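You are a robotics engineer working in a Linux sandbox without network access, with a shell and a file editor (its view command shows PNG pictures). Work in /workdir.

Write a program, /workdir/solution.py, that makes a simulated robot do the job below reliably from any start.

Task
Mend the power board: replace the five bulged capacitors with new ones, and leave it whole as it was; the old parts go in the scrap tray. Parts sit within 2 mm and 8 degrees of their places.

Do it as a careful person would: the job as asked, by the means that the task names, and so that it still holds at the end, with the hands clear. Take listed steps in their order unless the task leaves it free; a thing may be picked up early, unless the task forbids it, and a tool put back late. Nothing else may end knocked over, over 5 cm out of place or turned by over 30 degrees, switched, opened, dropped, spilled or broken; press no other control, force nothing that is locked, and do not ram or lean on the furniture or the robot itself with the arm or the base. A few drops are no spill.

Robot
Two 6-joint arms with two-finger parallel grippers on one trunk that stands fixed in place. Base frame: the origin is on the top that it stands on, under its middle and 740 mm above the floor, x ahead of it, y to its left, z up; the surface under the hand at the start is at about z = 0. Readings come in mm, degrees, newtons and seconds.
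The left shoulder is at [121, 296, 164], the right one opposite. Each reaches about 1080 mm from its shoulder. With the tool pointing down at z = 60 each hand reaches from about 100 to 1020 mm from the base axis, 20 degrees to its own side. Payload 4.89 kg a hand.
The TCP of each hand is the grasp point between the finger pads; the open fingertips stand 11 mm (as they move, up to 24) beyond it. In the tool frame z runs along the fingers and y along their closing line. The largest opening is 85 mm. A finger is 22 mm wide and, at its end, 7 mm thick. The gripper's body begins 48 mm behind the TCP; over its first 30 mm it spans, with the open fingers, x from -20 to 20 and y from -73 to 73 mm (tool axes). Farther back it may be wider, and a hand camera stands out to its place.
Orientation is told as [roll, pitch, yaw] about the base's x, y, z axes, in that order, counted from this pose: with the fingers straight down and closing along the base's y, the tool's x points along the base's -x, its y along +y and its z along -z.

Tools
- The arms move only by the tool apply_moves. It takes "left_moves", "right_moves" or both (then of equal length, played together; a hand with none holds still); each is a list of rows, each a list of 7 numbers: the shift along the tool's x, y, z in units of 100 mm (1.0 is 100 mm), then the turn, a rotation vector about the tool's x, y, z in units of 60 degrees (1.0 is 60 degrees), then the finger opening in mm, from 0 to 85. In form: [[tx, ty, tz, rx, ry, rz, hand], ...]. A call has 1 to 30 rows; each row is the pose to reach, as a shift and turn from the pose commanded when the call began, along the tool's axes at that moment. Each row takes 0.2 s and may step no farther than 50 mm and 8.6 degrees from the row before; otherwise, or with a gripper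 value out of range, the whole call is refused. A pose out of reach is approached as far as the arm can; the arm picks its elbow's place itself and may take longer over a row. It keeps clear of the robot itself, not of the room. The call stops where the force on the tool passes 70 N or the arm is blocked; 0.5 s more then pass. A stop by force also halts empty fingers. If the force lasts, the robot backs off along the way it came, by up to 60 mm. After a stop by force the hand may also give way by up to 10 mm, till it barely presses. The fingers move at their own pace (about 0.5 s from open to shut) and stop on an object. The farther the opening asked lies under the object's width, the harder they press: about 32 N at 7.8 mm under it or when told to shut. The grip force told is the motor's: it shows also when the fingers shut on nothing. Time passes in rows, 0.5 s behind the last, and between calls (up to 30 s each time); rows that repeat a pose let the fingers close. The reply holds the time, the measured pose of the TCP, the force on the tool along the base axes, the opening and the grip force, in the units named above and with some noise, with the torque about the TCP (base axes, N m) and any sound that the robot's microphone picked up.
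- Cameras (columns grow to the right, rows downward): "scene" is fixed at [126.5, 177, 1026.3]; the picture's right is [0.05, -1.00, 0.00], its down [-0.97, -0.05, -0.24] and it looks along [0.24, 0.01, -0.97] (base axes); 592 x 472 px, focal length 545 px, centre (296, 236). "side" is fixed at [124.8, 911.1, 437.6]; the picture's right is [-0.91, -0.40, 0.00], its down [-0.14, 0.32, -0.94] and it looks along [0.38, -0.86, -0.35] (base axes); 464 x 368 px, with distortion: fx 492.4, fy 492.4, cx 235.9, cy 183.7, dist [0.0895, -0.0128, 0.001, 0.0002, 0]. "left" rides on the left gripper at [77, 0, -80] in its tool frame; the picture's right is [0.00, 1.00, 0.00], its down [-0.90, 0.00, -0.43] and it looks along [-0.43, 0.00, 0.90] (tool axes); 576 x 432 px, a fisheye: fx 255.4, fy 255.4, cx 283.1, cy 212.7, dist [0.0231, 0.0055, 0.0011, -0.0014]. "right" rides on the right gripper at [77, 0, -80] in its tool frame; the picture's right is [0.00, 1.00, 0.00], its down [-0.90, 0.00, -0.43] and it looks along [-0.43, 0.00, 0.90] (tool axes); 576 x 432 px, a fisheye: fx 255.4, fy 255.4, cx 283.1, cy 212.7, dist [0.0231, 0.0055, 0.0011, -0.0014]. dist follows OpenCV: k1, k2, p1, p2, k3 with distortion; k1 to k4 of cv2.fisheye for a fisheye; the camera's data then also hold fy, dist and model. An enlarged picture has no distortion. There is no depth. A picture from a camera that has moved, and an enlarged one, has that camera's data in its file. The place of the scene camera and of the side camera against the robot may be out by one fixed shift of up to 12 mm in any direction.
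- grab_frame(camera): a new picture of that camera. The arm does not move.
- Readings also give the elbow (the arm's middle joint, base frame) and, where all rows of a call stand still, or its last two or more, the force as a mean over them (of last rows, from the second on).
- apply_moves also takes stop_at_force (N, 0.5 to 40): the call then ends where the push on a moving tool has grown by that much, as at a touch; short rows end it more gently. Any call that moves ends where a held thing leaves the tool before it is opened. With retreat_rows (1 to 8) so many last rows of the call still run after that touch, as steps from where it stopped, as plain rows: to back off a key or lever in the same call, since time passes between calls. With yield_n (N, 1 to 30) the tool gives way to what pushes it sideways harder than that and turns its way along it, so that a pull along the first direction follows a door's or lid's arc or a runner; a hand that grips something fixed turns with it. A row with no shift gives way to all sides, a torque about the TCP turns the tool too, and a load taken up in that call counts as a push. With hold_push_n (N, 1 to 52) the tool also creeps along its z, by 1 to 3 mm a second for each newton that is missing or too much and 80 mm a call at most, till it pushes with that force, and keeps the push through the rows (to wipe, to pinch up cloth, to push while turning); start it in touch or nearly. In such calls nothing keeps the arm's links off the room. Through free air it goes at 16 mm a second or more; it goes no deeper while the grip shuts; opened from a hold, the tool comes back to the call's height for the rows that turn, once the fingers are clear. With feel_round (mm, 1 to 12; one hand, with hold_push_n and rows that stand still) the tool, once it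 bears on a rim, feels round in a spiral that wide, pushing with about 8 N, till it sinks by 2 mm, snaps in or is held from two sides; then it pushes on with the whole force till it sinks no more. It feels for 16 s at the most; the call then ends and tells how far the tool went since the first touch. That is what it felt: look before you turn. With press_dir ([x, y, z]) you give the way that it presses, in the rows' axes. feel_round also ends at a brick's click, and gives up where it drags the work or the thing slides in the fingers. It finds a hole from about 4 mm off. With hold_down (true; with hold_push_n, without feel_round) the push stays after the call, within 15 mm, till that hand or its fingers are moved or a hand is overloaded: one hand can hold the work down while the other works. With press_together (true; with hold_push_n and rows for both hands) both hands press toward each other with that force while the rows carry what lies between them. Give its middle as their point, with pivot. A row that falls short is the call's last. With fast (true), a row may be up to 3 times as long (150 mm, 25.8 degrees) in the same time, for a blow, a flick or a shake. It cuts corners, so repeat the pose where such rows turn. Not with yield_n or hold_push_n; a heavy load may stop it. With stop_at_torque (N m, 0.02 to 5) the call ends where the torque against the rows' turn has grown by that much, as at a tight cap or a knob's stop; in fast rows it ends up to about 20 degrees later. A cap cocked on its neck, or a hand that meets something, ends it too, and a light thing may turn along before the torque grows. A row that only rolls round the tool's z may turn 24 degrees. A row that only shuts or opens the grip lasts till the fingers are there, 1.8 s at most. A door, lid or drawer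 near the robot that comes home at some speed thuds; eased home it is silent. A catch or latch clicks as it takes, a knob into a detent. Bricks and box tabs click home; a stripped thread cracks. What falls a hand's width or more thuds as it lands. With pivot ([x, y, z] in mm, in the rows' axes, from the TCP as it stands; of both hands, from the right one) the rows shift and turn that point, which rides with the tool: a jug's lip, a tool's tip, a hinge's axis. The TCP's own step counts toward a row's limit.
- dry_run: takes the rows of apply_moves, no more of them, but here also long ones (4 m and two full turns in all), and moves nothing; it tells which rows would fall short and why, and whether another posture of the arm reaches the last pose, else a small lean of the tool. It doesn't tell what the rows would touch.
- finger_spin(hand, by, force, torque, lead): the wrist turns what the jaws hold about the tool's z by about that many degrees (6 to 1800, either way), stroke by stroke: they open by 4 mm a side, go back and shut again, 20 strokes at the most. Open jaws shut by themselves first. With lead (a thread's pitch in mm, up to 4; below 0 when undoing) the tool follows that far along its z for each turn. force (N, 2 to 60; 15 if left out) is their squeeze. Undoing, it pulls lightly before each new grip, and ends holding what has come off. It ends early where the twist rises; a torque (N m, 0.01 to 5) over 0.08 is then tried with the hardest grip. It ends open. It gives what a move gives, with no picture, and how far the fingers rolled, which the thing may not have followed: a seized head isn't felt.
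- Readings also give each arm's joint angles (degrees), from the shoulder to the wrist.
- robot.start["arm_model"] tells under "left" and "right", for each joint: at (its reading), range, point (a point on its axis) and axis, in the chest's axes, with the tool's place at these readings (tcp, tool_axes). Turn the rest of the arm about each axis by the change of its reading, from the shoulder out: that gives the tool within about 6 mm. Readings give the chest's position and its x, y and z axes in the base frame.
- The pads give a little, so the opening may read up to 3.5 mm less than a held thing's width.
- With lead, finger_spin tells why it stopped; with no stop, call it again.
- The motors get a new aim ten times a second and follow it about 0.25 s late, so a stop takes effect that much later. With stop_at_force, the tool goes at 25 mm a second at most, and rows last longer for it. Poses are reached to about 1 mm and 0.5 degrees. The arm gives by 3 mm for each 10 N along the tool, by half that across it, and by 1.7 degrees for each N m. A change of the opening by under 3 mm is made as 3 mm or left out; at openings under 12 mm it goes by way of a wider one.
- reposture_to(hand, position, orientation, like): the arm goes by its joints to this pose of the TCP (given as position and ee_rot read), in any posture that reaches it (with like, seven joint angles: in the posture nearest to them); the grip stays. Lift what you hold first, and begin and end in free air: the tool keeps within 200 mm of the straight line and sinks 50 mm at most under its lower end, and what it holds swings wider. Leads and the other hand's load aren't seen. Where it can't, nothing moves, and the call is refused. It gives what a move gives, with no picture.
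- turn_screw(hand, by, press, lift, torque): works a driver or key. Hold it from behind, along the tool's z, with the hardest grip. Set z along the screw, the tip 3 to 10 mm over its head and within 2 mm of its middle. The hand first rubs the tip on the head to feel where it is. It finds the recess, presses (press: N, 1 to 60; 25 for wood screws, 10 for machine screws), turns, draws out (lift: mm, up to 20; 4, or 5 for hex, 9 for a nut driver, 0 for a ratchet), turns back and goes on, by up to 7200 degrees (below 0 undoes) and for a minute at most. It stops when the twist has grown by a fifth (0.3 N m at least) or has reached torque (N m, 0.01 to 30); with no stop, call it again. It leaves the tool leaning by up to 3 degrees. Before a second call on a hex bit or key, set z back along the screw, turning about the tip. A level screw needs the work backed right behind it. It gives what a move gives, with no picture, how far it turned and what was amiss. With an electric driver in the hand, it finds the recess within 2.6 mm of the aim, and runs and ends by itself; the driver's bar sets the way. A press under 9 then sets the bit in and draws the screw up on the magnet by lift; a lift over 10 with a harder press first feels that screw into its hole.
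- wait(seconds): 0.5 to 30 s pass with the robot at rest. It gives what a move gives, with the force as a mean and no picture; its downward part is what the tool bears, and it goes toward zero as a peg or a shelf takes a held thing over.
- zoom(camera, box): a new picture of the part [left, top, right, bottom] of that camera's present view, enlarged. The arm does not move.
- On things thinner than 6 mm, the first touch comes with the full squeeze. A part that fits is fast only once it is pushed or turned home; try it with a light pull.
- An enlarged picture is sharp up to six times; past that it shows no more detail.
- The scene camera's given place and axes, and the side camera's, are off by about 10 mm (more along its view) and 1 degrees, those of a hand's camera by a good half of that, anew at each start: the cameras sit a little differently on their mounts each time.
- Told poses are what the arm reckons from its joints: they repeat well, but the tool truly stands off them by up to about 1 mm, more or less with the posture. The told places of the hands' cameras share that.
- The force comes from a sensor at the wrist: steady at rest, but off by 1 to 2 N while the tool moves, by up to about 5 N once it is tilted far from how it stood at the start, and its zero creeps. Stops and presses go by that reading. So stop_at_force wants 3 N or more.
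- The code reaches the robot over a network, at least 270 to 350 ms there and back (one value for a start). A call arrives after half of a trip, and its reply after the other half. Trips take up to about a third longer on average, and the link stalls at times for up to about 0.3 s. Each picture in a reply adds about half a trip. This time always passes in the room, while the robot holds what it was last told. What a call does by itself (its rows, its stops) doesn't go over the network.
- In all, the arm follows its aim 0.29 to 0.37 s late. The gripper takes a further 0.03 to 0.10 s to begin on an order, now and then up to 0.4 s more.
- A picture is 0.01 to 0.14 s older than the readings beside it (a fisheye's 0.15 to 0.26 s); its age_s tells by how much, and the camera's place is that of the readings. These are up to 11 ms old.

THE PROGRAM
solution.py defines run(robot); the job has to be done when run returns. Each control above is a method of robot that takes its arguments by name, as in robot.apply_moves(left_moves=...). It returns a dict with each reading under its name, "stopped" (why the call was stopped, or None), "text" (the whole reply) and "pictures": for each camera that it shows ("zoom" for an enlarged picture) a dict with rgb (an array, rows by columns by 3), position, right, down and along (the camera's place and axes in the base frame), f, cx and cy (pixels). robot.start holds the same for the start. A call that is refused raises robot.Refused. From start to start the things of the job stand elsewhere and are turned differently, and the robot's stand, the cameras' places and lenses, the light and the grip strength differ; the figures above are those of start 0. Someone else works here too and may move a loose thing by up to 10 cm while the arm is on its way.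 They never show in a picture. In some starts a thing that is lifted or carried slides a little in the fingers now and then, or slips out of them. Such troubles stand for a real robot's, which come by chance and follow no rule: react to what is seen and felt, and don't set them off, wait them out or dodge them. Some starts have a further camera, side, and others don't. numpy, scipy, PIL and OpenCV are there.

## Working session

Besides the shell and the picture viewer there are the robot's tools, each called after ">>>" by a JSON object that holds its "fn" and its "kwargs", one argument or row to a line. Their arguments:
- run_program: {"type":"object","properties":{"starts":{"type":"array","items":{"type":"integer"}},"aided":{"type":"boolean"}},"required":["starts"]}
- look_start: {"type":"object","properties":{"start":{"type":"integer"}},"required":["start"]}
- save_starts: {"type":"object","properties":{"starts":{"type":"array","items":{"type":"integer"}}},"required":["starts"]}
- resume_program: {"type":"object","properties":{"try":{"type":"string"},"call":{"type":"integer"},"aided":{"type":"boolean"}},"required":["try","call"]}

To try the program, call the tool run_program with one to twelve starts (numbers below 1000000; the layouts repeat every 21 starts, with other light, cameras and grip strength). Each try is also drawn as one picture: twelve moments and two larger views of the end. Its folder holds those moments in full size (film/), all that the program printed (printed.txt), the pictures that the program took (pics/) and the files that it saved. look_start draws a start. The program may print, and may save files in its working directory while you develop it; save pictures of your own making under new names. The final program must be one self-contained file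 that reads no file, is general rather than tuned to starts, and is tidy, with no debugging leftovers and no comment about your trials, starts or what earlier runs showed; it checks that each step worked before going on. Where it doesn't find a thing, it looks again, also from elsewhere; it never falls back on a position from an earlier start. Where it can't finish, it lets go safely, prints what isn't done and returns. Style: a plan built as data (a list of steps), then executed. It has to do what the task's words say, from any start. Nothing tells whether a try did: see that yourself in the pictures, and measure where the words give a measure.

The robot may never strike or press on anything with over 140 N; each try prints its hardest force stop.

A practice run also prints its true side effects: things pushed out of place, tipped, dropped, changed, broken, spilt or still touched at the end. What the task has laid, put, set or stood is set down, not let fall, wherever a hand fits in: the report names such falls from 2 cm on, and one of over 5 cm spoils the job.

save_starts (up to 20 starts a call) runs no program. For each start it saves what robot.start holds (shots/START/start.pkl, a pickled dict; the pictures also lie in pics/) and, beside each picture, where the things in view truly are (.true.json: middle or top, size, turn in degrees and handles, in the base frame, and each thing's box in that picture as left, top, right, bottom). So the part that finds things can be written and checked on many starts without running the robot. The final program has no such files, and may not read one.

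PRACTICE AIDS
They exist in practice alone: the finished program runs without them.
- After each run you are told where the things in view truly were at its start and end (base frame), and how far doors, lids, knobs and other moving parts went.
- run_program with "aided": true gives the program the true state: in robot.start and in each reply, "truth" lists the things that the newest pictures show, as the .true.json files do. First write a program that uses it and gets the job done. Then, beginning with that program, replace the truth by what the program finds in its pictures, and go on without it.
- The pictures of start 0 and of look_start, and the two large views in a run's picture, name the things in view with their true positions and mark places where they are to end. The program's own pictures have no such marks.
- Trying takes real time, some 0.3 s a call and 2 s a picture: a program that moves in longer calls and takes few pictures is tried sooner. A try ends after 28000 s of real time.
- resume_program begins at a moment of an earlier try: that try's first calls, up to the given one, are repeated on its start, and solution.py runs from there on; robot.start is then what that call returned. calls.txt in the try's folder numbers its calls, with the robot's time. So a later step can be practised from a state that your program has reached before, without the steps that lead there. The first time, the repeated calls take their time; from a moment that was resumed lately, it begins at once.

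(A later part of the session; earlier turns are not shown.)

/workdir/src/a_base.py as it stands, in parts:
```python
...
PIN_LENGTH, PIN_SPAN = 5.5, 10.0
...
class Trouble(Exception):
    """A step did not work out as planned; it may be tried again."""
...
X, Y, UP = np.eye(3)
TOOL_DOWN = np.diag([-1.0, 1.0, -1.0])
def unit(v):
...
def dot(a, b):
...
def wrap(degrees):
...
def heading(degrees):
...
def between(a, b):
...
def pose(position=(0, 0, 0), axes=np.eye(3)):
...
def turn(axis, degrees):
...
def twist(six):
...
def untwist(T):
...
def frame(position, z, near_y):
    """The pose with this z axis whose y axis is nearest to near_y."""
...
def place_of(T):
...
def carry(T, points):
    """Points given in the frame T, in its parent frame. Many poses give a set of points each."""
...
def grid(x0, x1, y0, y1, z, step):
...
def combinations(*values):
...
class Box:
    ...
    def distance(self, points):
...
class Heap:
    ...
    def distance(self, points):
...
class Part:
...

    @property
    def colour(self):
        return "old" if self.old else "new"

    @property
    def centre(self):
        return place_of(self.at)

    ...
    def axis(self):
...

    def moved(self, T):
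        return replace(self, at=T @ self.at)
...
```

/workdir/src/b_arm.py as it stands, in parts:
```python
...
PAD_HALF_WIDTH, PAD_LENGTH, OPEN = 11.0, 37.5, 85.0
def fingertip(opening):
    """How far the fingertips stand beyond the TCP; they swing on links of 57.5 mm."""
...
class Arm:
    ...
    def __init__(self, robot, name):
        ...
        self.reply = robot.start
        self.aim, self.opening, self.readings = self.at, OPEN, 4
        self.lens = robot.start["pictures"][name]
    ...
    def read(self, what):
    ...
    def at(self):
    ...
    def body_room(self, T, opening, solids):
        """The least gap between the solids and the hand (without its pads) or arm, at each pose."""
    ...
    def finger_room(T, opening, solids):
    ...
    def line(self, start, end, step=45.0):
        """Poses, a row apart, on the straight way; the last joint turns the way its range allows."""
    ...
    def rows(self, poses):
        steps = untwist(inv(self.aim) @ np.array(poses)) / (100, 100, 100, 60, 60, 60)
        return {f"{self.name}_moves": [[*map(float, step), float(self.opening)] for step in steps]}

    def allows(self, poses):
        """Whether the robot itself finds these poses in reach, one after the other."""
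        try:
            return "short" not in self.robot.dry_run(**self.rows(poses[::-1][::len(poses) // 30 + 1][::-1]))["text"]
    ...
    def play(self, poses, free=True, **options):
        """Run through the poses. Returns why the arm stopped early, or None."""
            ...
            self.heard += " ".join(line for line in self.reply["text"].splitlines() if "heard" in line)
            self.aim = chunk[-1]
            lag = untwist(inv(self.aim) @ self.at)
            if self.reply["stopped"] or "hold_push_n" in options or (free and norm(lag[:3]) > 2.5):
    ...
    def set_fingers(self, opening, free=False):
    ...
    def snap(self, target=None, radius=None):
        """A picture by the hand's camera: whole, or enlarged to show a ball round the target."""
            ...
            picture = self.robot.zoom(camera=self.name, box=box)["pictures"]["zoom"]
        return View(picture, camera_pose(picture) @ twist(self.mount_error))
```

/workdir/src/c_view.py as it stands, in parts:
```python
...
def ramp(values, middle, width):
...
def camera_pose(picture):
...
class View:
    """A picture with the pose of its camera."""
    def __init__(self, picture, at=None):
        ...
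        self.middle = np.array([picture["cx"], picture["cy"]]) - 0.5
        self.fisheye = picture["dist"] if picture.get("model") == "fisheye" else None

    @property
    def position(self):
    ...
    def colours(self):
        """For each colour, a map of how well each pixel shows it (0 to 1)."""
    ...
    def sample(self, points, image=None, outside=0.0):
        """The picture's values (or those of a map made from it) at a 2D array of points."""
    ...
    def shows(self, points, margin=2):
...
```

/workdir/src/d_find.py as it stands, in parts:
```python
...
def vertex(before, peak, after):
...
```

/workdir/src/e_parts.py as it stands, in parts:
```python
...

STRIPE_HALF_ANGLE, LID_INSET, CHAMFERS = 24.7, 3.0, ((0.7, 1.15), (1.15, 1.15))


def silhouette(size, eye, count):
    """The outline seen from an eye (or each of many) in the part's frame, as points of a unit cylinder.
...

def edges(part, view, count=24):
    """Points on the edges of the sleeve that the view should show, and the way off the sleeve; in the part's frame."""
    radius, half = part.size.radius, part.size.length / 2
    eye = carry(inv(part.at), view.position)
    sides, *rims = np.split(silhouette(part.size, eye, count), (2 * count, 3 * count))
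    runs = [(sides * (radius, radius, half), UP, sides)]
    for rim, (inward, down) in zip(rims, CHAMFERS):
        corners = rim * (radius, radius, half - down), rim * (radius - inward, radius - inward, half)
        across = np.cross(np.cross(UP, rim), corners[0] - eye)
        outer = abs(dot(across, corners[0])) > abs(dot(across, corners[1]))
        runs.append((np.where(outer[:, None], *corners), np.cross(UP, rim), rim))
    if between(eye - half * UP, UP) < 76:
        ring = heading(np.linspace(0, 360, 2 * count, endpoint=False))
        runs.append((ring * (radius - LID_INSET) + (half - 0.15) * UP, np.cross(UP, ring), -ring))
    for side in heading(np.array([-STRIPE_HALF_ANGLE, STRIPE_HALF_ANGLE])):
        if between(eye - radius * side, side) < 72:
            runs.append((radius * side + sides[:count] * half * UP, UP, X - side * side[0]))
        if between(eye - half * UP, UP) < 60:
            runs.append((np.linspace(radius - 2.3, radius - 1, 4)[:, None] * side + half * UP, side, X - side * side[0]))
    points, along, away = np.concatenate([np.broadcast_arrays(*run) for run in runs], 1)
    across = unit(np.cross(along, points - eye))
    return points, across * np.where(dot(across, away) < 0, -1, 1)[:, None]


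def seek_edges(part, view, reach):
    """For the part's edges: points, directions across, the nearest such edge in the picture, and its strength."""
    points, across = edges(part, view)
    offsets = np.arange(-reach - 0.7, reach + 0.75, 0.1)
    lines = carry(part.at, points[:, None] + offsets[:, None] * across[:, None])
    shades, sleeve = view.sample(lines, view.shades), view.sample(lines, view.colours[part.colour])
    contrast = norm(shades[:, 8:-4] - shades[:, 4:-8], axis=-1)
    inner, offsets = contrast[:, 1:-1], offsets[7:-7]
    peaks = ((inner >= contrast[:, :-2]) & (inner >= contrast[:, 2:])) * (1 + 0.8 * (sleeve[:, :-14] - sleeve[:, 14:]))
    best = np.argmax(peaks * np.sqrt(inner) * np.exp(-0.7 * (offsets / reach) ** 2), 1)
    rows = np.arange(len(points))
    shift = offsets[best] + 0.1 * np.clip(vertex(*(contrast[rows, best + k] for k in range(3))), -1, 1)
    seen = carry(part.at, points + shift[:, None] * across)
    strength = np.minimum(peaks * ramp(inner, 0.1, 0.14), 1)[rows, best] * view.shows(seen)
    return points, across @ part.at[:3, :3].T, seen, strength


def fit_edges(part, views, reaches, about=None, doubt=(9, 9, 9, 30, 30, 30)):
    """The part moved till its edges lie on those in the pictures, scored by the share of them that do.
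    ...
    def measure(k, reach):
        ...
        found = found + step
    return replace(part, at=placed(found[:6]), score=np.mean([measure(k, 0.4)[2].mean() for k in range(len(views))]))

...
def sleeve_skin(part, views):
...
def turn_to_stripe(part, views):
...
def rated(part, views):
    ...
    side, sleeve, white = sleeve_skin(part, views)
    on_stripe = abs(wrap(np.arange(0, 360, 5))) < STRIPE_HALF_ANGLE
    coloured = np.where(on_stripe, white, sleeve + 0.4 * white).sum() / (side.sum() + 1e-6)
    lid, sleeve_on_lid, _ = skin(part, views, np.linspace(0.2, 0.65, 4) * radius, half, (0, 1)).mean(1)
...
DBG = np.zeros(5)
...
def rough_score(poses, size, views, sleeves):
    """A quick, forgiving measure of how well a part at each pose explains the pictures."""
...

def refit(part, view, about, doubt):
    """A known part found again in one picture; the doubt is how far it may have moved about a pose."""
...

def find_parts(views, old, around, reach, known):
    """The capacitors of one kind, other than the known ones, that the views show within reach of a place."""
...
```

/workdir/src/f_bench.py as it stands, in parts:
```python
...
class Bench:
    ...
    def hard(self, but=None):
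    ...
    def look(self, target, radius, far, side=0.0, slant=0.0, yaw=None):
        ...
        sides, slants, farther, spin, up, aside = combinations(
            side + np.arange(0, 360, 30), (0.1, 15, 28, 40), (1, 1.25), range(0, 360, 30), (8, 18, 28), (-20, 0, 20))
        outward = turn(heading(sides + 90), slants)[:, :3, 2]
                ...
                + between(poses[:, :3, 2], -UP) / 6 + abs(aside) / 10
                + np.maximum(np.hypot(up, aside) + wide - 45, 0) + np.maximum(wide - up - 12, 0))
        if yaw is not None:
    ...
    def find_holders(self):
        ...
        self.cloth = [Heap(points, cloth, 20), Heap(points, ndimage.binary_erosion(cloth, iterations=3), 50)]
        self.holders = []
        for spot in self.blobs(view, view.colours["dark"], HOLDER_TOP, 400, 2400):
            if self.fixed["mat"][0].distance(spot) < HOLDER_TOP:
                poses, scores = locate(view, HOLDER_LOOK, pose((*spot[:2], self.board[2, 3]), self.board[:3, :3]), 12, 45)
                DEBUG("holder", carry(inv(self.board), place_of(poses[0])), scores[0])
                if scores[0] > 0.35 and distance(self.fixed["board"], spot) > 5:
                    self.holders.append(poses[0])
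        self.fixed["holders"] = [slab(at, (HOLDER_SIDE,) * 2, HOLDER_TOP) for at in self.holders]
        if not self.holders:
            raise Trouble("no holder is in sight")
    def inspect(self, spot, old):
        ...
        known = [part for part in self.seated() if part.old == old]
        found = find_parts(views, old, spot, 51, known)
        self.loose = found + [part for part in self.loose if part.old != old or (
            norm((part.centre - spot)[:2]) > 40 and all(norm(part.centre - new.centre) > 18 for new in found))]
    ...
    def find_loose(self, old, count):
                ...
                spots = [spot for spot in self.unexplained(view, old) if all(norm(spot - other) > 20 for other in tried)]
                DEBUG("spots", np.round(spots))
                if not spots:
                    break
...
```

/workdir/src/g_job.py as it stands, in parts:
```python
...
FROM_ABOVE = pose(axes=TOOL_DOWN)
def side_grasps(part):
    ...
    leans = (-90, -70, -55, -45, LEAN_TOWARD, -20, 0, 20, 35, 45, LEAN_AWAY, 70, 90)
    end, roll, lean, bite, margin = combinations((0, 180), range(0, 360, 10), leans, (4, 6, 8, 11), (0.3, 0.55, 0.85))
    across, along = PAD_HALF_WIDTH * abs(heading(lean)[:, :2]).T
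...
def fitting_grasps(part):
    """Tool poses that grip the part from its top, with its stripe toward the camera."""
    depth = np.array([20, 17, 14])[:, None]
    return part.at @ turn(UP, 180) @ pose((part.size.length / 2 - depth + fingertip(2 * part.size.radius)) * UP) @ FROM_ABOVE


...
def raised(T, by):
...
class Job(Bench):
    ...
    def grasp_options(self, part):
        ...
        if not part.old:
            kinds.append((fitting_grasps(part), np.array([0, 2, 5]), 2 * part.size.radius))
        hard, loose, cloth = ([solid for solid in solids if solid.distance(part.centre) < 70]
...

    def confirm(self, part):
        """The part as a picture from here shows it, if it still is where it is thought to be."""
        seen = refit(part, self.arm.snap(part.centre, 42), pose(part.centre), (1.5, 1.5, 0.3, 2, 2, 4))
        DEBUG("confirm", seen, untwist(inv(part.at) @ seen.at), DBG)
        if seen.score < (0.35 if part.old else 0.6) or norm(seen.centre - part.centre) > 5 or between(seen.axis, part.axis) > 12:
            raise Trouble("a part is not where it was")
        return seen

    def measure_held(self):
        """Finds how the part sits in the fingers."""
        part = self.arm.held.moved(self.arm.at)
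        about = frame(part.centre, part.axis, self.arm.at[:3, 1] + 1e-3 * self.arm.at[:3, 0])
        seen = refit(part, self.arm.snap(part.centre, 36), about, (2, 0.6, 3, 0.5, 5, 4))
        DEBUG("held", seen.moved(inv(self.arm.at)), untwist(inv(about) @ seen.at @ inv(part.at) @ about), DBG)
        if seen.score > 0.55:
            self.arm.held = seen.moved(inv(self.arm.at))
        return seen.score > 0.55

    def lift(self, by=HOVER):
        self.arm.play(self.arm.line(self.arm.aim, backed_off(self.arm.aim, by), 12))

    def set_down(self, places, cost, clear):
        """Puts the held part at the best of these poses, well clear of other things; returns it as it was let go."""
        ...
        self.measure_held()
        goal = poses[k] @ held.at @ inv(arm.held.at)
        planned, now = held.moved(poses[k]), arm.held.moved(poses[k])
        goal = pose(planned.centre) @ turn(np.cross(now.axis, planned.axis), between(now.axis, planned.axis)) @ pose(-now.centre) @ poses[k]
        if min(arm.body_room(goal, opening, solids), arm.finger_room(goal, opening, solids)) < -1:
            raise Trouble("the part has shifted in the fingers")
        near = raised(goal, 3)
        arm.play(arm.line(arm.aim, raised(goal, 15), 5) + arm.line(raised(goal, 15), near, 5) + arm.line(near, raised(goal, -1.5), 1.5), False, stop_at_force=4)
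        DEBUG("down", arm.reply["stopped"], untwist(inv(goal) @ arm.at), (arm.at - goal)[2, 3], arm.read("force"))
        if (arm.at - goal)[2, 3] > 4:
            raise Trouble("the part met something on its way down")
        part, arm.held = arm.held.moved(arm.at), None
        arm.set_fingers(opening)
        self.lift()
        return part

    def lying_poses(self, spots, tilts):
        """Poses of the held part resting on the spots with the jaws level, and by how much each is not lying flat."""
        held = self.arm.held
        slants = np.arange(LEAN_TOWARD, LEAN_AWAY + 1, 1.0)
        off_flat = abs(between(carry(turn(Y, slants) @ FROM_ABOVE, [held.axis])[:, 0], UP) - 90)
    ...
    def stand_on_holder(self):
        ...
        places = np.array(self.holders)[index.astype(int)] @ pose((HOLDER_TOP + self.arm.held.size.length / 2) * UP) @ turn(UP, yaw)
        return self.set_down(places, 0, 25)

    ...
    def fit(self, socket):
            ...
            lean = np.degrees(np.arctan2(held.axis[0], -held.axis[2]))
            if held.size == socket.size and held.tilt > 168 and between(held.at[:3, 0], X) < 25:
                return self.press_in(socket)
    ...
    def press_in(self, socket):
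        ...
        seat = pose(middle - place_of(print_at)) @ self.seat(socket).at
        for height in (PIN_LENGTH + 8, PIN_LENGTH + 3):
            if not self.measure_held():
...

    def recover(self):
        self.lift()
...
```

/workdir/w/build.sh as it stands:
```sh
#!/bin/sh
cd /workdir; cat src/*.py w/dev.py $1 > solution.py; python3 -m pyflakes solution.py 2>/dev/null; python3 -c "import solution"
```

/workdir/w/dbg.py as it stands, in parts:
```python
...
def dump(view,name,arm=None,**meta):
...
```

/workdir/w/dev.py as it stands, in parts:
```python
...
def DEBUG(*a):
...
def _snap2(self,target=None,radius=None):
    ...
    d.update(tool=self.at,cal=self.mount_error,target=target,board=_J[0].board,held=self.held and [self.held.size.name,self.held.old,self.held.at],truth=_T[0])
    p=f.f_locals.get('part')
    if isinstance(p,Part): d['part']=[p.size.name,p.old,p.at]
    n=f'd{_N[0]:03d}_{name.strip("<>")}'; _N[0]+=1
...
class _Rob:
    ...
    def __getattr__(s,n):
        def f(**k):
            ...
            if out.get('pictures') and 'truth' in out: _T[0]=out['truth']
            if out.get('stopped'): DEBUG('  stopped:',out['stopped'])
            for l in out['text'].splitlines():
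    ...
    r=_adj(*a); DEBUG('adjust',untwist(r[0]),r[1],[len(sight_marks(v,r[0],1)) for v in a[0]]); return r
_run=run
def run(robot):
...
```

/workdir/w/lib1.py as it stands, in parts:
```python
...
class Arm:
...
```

View /workdir/w/t.png

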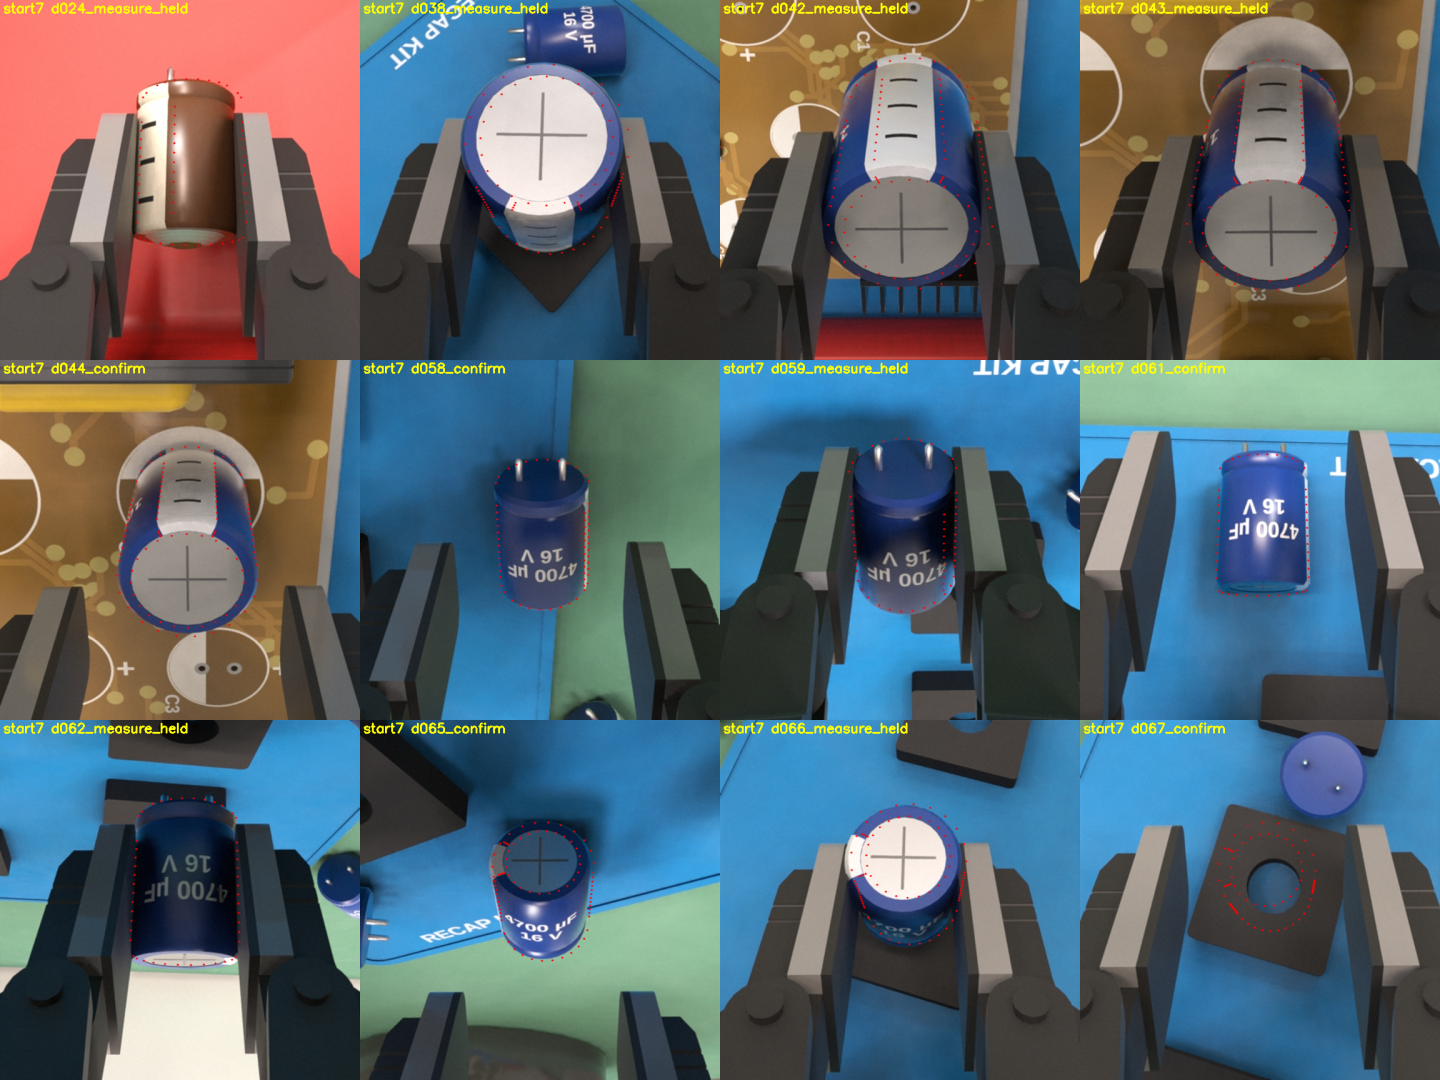

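```bash
cd /workdir && python3 - <<'E'
s=open('src/e_parts.py').read()
a=s.index("def edges"); b=s.index("def fit_edges")
s=s[:a]+'''def edges(part, view, count=24):
    """Points on the sleeve's edges that the view should show, the way along each and off it; in the part's frame."""
    radius, half = part.size.radius, part.size.length / 2
    eye = carry(inv(part.at), view.position)
    sides, *rims = np.split(silhouette(part.size, eye, count), (2 * count, 3 * count))
    sparse = int(np.clip(0.8 * norm(eye) / norm(eye[:2]), 1, 6))      # foreshortened lines get fewer points
    runs = [] if view.of_grip else [(sides[::sparse] * (radius, radius, half), UP, sides[::sparse])]
    for rim, (inward, down) in zip(rims, CHAMFERS):
        corners = rim * (radius, radius, half - down), rim * (radius - inward, radius - inward, half)
        across = np.cross(np.cross(UP, rim), corners[0] - eye)
        outer = abs(dot(across, corners[0])) > abs(dot(across, corners[1]))
        runs.append((np.where(outer[:, None], *corners), np.cross(UP, rim), rim))
    if between(eye - half * UP, UP) < 76:
        ring = heading(np.linspace(0, 360, 2 * count, endpoint=False))
        runs.append((ring * (radius - LID_INSET) + (half - 0.15) * UP, np.cross(UP, ring), -ring))
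    for side in heading(np.array([-STRIPE_HALF_ANGLE, STRIPE_HALF_ANGLE])):
        if between((eye - radius * side)[:2], side[:2]) < 65:
            runs.append((radius * side + sides[:count:sparse] * half * UP, UP, X - side * side[0]))
        if between(eye - half * UP, UP) < 60:
            runs.append((np.linspace(radius - 2.3, radius - 1, 4)[:, None] * side + half * UP, side, X - side * side[0]))
    points, along, away = np.concatenate([np.broadcast_arrays(*run) for run in runs], 1)
    across = unit(np.cross(along, points - eye))
    return points, along, across * np.where(dot(across, away) < 0, -1, 1)[:, None]


def seek_edges(part, view, reach):
    """For the part's edges: points, directions across, the nearest such edge in the picture, and its strength."""
    points, along, across = edges(part, view)
    offsets = np.arange(-reach - 0.7, reach + 0.75, 0.1)
    lines = [carry(part.at, (points + k * along)[:, None] + offsets[:, None] * across[:, None]) for k in (0, -0.6, 0.6)]
    shades = np.array([view.sample(line, view.shades) for line in lines])
    sleeve = view.sample(lines[0], view.colours[part.colour])
    steps = shades[:, :, 8:-4] - shades[:, :, 4:-8]
    contrast = norm(steps.mean(0), axis=-1)
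    inner, offsets = contrast[:, 1:-1], offsets[7:-7]
    even = np.maximum(inner - norm(steps.std(0), axis=-1)[:, 1:-1], 0)
    peaks = ((inner >= contrast[:, :-2]) & (inner >= contrast[:, 2:])) * (1 + 0.8 * (sleeve[:, :-14] - sleeve[:, 14:]))
    best = np.argmax(peaks * np.sqrt(np.minimum(even, 0.6)) * np.exp(-0.7 * (offsets / reach) ** 2), 1)
    rows = np.arange(len(points))
    shift = offsets[best] + 0.1 * np.clip(vertex(*(contrast[rows, best + k] for k in range(3))), -1, 1)
    seen = carry(part.at, points + shift[:, None] * across)
    strength = np.minimum(peaks * ramp(even, 0.08, 0.12), 1)[rows, best] * view.shows(seen)
    return points, across @ part.at[:3, :3].T, seen, strength


'''+s[b:]
s=s.replace("measure(k, 0.4)[2].mean() for k in","measure(k, 0.4 if len(views) > 1 else 0.2)[2].mean() for k in")
a=s.index("def refit"); b=s.index("def find_parts")
s=s[:a]+'''def follow(part, view, about, doubt):
    """A part that has hardly moved, fitted to one more picture."""
    part = fit_edges(part, [view], (3, 2, 1.5), about, np.multiply(doubt, (1, 1, 1, 0.3, 0.3, 0.3)))
    rolled = turn_to_stripe(part, [view])
    _, sleeve, white = (np.sum(shade[ON_STRIPE]) for shade in sleeve_skin(rolled, [view]))
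    return fit_edges(rolled if white > 2 * sleeve + 1 else part, [view], (1.5, 1, 0.6, 0.5), about, doubt)


def find_in_grip(part, view, tool):
    """The held part as the picture shows it: as it was gripped, or slid and swivelled between the pads."""
    about = frame(part.centre, part.axis, tool[:3, 1] + 1e-3 * tool[:3, 0])
    unmoved = follow(part, view, about, (0.7, 1, 0.7, 0.3, 1, 4))
    x, z, swivel = combinations(range(-12, 13, 3), range(-12, 13, 2), range(-24, 25, 6))
    poses = about @ pose(np.stack([x, 0 * x, z], -1)) @ turn(Y, swivel) @ inv(about) @ unmoved.at
    likely = rough_score(poses, part.size, [view], [view.colours[part.colour]]) - norm([x, z, swivel / 2], axis=0) / 100
    fits = [follow(replace(part, at=at), view, about, (3, 0.5, 3, 0.3, 8, 4)) for at in poses[np.argsort(-likely)[:6]]]
    fits.append(follow(unmoved, view, about, (3, 0.5, 3, 0.3, 8, 4)))
    slid = max(fits, key=lambda fit: fit.score)
    DBG[:2] = unmoved.score, slid.score
    return slid if slid.score > unmoved.score + 0.08 else unmoved


'''+s[b:]
s=s.replace("    on_stripe = abs(wrap(np.arange(0, 360, 5))) < STRIPE_HALF_ANGLE\n","").replace("on_stripe","ON_STRIPE").replace("(1.15, 1.15))\n","(1.15, 1.15))\nON_STRIPE = abs(wrap(np.arange(0, 360, 5))) < STRIPE_HALF_ANGLE\n")
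open('src/e_parts.py','w').write(s)
s=open('src/c_view.py').read()
s=s.replace('''== "fisheye" else None
''','''== "fisheye" else None
        self.of_grip = False        # the part in it lies between the pads, which blur its sides
''')
open('src/c_view.py','w').write(s)
E
cat > w/t5.py <<'E'
from show import *
rng=np.random.default_rng(1); ims=[]
for f in sorted(sum([glob.glob(f'runs/{r}/d*_measure_held.png') for r in sys.argv[1:]],[])):
    v=load(f); v.of_grip=True; p=prior(v); tool=np.array(v.meta['tool']); t=time.time(); q=find_in_grip(p,v,tool); t=time.time()-t; d=DBG[:2].copy()
    about=frame(p.centre,p.axis,tool[:3,1])
    def diff(a,b): return np.r_[(a.centre-b.centre)@about[:3,:3],np.degrees((a.axis-b.axis)@about[:3,:2])]
    tr=min([x for x in v.meta['truth'] or [] if 'capac' in x['name']],key=lambda x:norm(x['centre']-q.centre),default=None)
    errs=[]
    for k in range(4):
        s=twist(rng.normal(size=6)*[3,0,3,0,6,0]); r=find_in_grip(q.moved(about@s@inv(about)),v,tool); errs.append(norm(carry(r.at,[0,0,-20])-carry(q.at,[0,0,-20])))
    print(f[5:-17],p.colour,p.size.name[0],'view',int(between(v.position-p.centre,p.axis)),diff(q,p).round(1),d,'truth',tr and (q.centre-2.75*q.axis-tr['centre']).round(1),tr and round(q.tilt-tr['tilt'],1),'slip',np.round(errs,1))
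E
python3 w/t5.py 010_start7
```

```text
010_start7/d024 old s view 74 [ 0.6 -1.4 -0.3 -0.1 -0. ] [0.84 0.82] truth [-1.8  0.2 -0.6] 0.5 slip [1.6 0.6 0.5 1.6]
010_start7/d027 old s view 75 [-0.1 -0.5 -0.6 -0.1  0. ] [0.92 0.91] truth [-0.8 -0.2 -0.3] 0.0 slip [0.3 0.3 0.7 0.1]
010_start7/d030 old s view 75 [ 0.2 -0.4 -0.5 -0.2  0. ] [0.91 0.9 ] truth [-1.5  0.4 -0.2] 0.1 slip [1.1 0.7 0.5 0.4]
010_start7/d033 old l view 74 [ 2.9 -1.5 -1.2 -3.8 -0. ] [0.64 0.94] truth [-1.   0.9 -0.3] -0.3 slip [0.5 0.1 0.3 0.1]
010_start7/d036 old l view 73 [ 0.7  0.9  0.7 -0.2  0. ] [0.78 0.82] truth [-0.6  0.2 -0.1] 0.7 slip [1.4 0.9 0.9 0.9]
010_start7/d038 new l view 15 [-0.6 -0.9 -0.7 -0.3  0.1] [0.94 0.94] truth [-0.9  0.1 -0.2] 0.2 slip [8.9 1.3 0.6 0.6]
010_start7/d042 new l view 38 [-1.1 -1.5  0.5 -0.3 -0.1] [0.91 0.9 ] truth [-1.5  0.2 -0.8] -0.5 slip [0.2 0.1 0.1 0.1]
010_start7/d043 new l view 37 [-0.1  0.4 -0.2 -0.  -0. ] [0.92 0.92] truth [-1.5 -0.2 -0.9] 0.2 slip [0.1 0.1 0.1 0.1]
010_start7/d051 new l view 14 [ 0.9 -0.2  0.6 -0.3 -0. ] [0.94 0.95] truth [-0.9  0.3 -1.2] 0.4 slip [0.2 7.  0.3 0.2]
010_start7/d055 new l view 38 [-0.5 -1.5 -0.   0.   0.1] [0.93 0.93] truth [-1.7  0.4 -0.6] 0.1 slip [0.1 0.  0.6 0. ]
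010_start7/d056 new l view 38 [-0.1  0.3  0.  -0.   0. ] [0.9  0.91] truth [-1.4 -0.1  0.1] 0.2 slip [0.1 0.2 0.1 0.1]
010_start7/d059 new s view 132 [-2.7  0.5 -1.5  4.6 -0.2] [0.61 0.73] truth [-2.   0.2  1.9] 5.2 slip [3.2 7.9 0.2 1.8]
010_start7/d062 new s view 73 [ 0.4 -0.3  0.  -0.1  0. ] [0.79 0.81] truth [ 1.7  0.1 -1.4] 0.2 slip [1.4 0.7 0.7 2.9]
010_start7/d063 new s view 87 [  6.1   0.2  -2.4 -11.9  -0.3] [0.51 0.82] truth [-1.4  0.4 -1.2] 3.7 slip [0.2 0.6 2.1 3.6]
010_start7/d066 new s view 16 [ 0.6 -1.   0.7 -0.3  0.1] [0.96 0.96] truth [-1.   1.2 -0.9] 0.4 slip [ 0.2 10.5  4.   0.3]
010_start7/d073 new s view 118 [0.  0.5 0.2 0.  0. ] [0.87 0.88] truth [-0.2  0.1 -0.8] -0.9 slip [0.8 0.7 0.5 0.5]
010_start7/d080 new s view 16 [ 0.4 -0.7  0.5 -0.2 -0. ] [0.92 0.93] truth [-0.7  0.6 -0.3] 0.2 slip [0.2 0.1 0.3 5.4]
010_start7/d083 new s view 41 [ 0.3 -0.   0.1  0.2  0.1] [0.92 0.91] truth [-1.5  1.1 -0.6] -0.6 slip [0.1 0.2 0.3 0.3]
010_start7/d086 new s view 39 [ 0.1 -0.6  0.5  0.3  0. ] [0.95 0.95] truth [-1.1  1.4 -0.5] -0.9 slip [0.  0.1 0.1 0. ]
010_start7/d089 new s view 39 [-0.4 -0.4  0.4  0.2  0. ] [0.95 0.95] truth [-0.8  1.1 -0.7] -0.9 slip [0.1 0.8 0.3 0.1]
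010_start7/d092 new s view 38 [-0.1 -0.4  0.2  0.3  0.1] [0.96 0.96] truth [-0.5  0.6 -0.3] -0.7 slip [0.1 0.  0.1 0.1]
010_start7/d095 new s view 39 [ 0.1 -0.1  0.2  0.2 -0. ] [0.92 0.93] truth [-1.3  0.5 -0.8] -0.8 slip [0.  0.1 0.1 0. ]
010_start7/d098 new s view 38 [ 0.1 -0.1  0.8  0.3 -0. ] [0.96 0.96] truth [-1.3  1.1 -0.8] -0.8 slip [0.1 0.1 0.3 0.1]
010_start7/d101 new s view 38 [ 0.  -0.5  0.2  0.2  0.1] [0.95 0.95] truth [-1.3  0.9 -0.6] -0.6 slip [0.1 0.1 0.1 0.1]
```

```bash
cd /workdir && cat > w/t6.py <<'E'
from show import *
ims=[]
for n in (42,43,55,56):
    v=get('010_start7',n); tool=np.array(v.meta['tool']); print(untwist(inv(tool)@v.told),v.focal,v.middle)
    ims.append(v.sample(carry(tool,grid(-20,25,-30,30,4,0.08))).astype(np.uint8)[...,::-1])
g=[cv2.cvtColor(np.ascontiguousarray(i),cv2.COLOR_BGR2GRAY) for i in ims]
tile([np.dstack([g[0],g[0],g[1]]),np.dstack([g[2],g[2],g[3]])],'w/t.png',2,600)
E
python3 w/t6.py
```

```text
[ 77.3   -1.02 -80.17 -19.98 -20.11  88.35] [980. 980.] [318.9  54. ]
[ 77.5   -0.6  -80.1  -19.99 -20.14  88.36] [971.9 971.9] [334.   61.5]
[ 77.64  -0.92 -80.04 -19.98 -20.16  88.34] [980. 980.] [318.9  54. ]
[ 77.74  -0.62 -80.14 -19.96 -20.16  88.34] [979.1 979.1] [332.1  58.1]
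```

View /workdir/w/t.png

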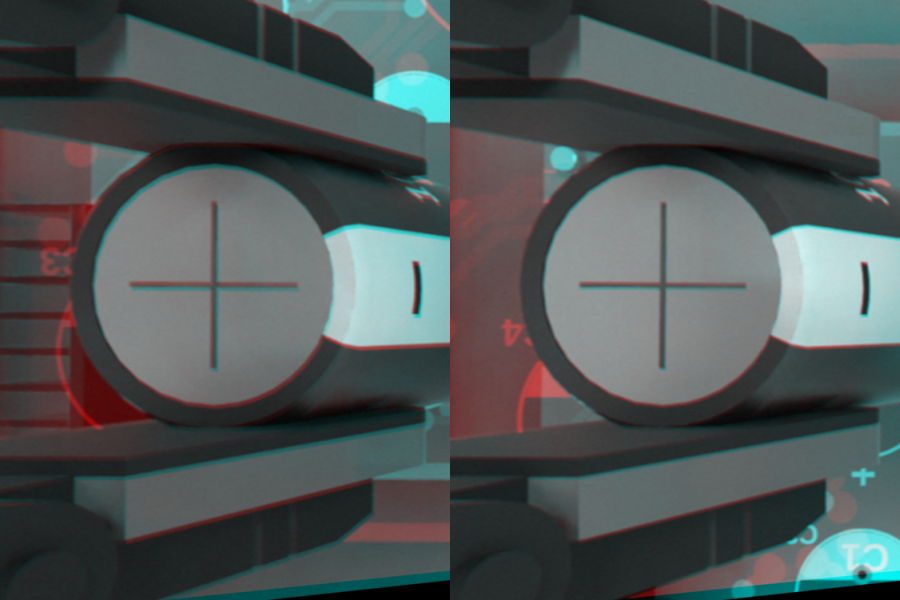

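```bash
cd /workdir && python3 - <<'E'
s=open('src/b_arm.py').read()
s=s.replace('''        steps = untwist(inv(self.aim) @ np.array(poses)) / (100, 100, 100, 60, 60, 60)
''','''        steps = untwist(inv(self.aim) @ np.array(poses))
        for before, rotvec in zip(steps[:-1, 3:], steps[1:, 3:]):       # a turn may go on past 180 degrees
            if norm(rotvec - before) > 180:
                rotvec -= 360 * unit(rotvec)
        steps /= (100, 100, 100, 60, 60, 60)
''')
s=s.replace('''        return View(picture, camera_pose(picture) @ twist(self.mount_error))''','''        self.at = camera_pose(picture) @ inv(self.told_mount)       # the arm may have settled since its last reply
        return View(picture, camera_pose(picture) @ twist(self.mount_error))''')
s=s.replace('''    @property
    def at(self):
        axes = Rotation.from_euler("xyz", self.read("ee_rot"), degrees=True).as_matrix()
        return pose(self.read("position"), axes @ TOOL_DOWN)
''','''    def read_pose(self):
        axes = Rotation.from_euler("xyz", self.read("ee_rot"), degrees=True).as_matrix()
        return pose(self.read("position"), axes @ TOOL_DOWN)
''')
s=s.replace("        self.aim, self.opening, self.readings = self.at, OPEN, 4","        self.at = self.aim = self.read_pose()\n        self.opening, self.readings = OPEN, 4")
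s=s.replace("            self.aim = chunk[-1]\n","            self.aim, self.at = chunk[-1], self.read_pose()\n")
open('src/b_arm.py','w').write(s)

s=open('src/f_bench.py').read()
s=s.replace("(8, 18, 28)","(12, 20, 28)").replace("np.maximum(wide - up - 12, 0)","np.maximum(wide - up - 6, 0) / 2")
s=s.replace('''        self.holders = []
        for spot''','''        view, self.holders = self.arm.snap(carry(self.board, (-220, 0, 0)), 135), []
        for spot''').replace('''                DEBUG("holder", carry(inv(self.board), place_of(poses[0])), scores[0])
                if scores[0] > 0.35''','''                if scores[0] > 0.65''').replace('''        if not self.holders:''','''        DEBUG("holders", carry(inv(self.board), place_of(np.array(self.holders)))[:, :2].round(1))
        if not self.holders:''')
s=s.replace('''        found = find_parts(views, old, spot, 51, known)
''','''        found = [part.moved(pose(UP * np.clip(-distance(self.hard(), part.lowest), 0, 2)))
                 for part in find_parts(views, old, spot, 51, known)]
''')
s=s.replace('''                DEBUG("spots", np.round(spots))
''','''                if not tried: DEBUG("spots", np.round(spots))
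''')
open('src/f_bench.py','w').write(s)

s=open('src/a_base.py').read()
s=s.replace('''    def moved(self, T):''','''    @property
    def lowest(self):
        """The lowest point of the can."""
        downhill = unit(self.axis * self.axis[2] - UP)
        return self.centre - np.sign(self.axis[2]) * self.axis * self.size.length / 2 + downhill * self.size.radius

    def moved(self, T):''')
open('src/a_base.py','w').write(s)

s=open('src/g_job.py').read()
s=s.replace("(4, 6, 8, 11), (0.3, 0.55, 0.85))","(4, 6, 8, 11), (0.3, 0.55, 0.85))")
s=s.replace('''    depth = np.array([20, 17, 14])[:, None]
    return part.at @ turn(UP, 180) @ pose((part.size.length / 2 - depth + fingertip(2 * part.size.radius)) * UP) @ FROM_ABOVE
''','''    depth, roll = combinations((20, 17, 14), (0, -12, 12, -24, 24))
    height = part.size.length / 2 - depth + fingertip(2 * part.size.radius)
    return part.at @ turn(UP, 180 + roll) @ pose(height[:, None] * UP) @ FROM_ABOVE, (20 - depth) / 1.5 + abs(roll) / 4
''').replace("with its stripe toward the camera.","with its stripe toward the camera, and a cost for each.")
s=s.replace("(fitting_grasps(part), np.array([0, 2, 5]), 2 *","(*fitting_grasps(part), 2 *").replace("between(held.at[:3, 0], X) < 25","between(held.at[:3, 0], X) < 32")
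a=s.index("    def confirm"); b=s.index("    def lift")
s=s[:a]+'''    def confirm(self, part):
        """The part as a picture from here shows it, if it still is where it is thought to be."""
        seen = follow(part, self.arm.snap(part.centre, 42), pose(part.centre), (2, 2, 0.4, 1.5, 1.5, 4))
        DEBUG("confirm", seen, seen.centre - part.centre, between(seen.axis, part.axis))
        if seen.score < 0.6 or norm(seen.centre - part.centre) > 5 or between(seen.axis, part.axis) > 12:
            raise Trouble("a part is not where it was")
        return seen

    def measure_held(self):
        """Finds how the part sits in the fingers; tells whether it could be made out."""
        arm = self.arm
        view = arm.snap(arm.held.moved(arm.at).centre, 38)
        view.of_grip = True
        part = arm.held.moved(arm.at)
        held = find_in_grip(part, view, arm.at).moved(inv(arm.at))
        DEBUG("held", held, held.centre - arm.held.centre, between(held.axis, arm.held.axis), DBG[:2])
        if held.score > 0.6:
            arm.held = held
        return held.score > 0.6

'''+s[b:]
a=s.index("        goal = poses[k] @ held.at @ inv(arm.held.at)"); b=s.index("    def lying_poses")
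s=s[:a]+'''        planned, now = held.moved(poses[k]), arm.held.moved(poses[k])
        righting = turn(np.cross(now.axis, planned.axis), between(now.axis, planned.axis))
        goal = pose(planned.centre) @ righting @ pose(-now.centre) @ poses[k]
        if min(arm.body_room(goal, opening, solids), arm.finger_room(goal, opening, solids)) < -1:
            raise Trouble("the part has shifted in the fingers")
        for shift in shifts:
            aim = pose(carry(frame(0 * UP, UP, goal[:3, 1]), (*shift, 0))) @ goal
            arm.play(arm.line(arm.aim, raised(aim, 9), 8))
            arm.play(arm.line(arm.aim, raised(aim, -1.5), 1.5), False, stop_at_force=4)
            DEBUG("down", place_of(arm.at - goal), arm.read("force"))
            if (arm.at - goal)[2, 3] < 2.7:
                part, arm.held = arm.held.moved(arm.at), None
                arm.set_fingers(opening)
                self.lift()
                return part
        raise Trouble("the part met something on its way down")

'''+s[b:]
s=s.replace("def set_down(self, places, cost, clear):","def set_down(self, places, cost, clear, shifts=((0, 0),)):")
s=s.replace("self.set_down(places, 0, 25)","self.set_down(places, 0, 25, ((0, 0), (3, 0), (-3, 0), (0, 3), (0, -3), (6, 0), (-6, 0)))")
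a=s.index("        for height in (PIN_LENGTH + 8"); b=s.index("    def recover")
s=s[:a]+'''        trim = np.zeros(3)
        for height in (22, 15, 11, 8):
            if height > 12 and not self.measure_held():
                raise Trouble("the part cannot be made out in the fingers")
            goal = seat @ inv(arm.held.at)
            aim = pose(trim) @ raised(goal, height)
            arm.play(arm.line(arm.aim, aim, 15) + [aim] * 2, False)
            DEBUG("hover", untwist(inv(raised(seat, height)) @ arm.at @ arm.held.at), arm.read("force"), trim)
            for _ in range(3 * (height == 22)):
                arm.play([aim], False)
                DEBUG("  settle", untwist(inv(raised(seat, height)) @ arm.at @ arm.held.at))
            trim -= 0.7 * place_of(arm.at - raised(goal, height))
        goal = pose(trim) @ goal
        arm.play(arm.line(arm.aim, raised(goal, -6), 1.0), False, stop_at_force=24)
        snapped = "snap" in arm.heard
        DEBUG("press", untwist(inv(seat) @ arm.at @ arm.held.at), arm.read("force"), arm.heard)
        arm.play([raised(arm.aim, 0.3 * max(arm.read("force")[2] - 2, 0))] * 2, False)
        DEBUG("eased", untwist(inv(seat) @ arm.at @ arm.held.at), arm.read("force"), arm.heard)
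        if not snapped:
            raise Trouble("the part did not snap in")
        arm.held, self.is_old[socket] = None, False
        arm.set_fingers(2 * size.radius + 8)
        self.lift()

'''+s[b:]
open('src/g_job.py','w').write(s)
s=open('w/dev.py').read()
s=s.replace("    p=f.f_locals.get('part')\n","    p=f.f_locals.get('part') or (self.held and self.held.moved(self.at))\n").replace("out['stopped'])","out['stopped'][:90])")
s=s.replace("_run=run",'''_to=Job.take_out
def _to2(self,socket):
    if socket.name=='C5':
        json.dump(dict(board=self.board,tray=self.tray,leaflet=self.leaflet,holders=self.holders,loose=[[p.size.name,p.old,p.at] for p in self.loose]),open('bench.json','w'),default=lambda o:o.tolist())
    return _to(self,socket)
PLAN=[tuple(_to2 if x is _to else x for x in p) for p in PLAN]
_run=run''')
open('w/dev.py','w').write(s)
E
w/build.sh
```

```text
(no output)
```

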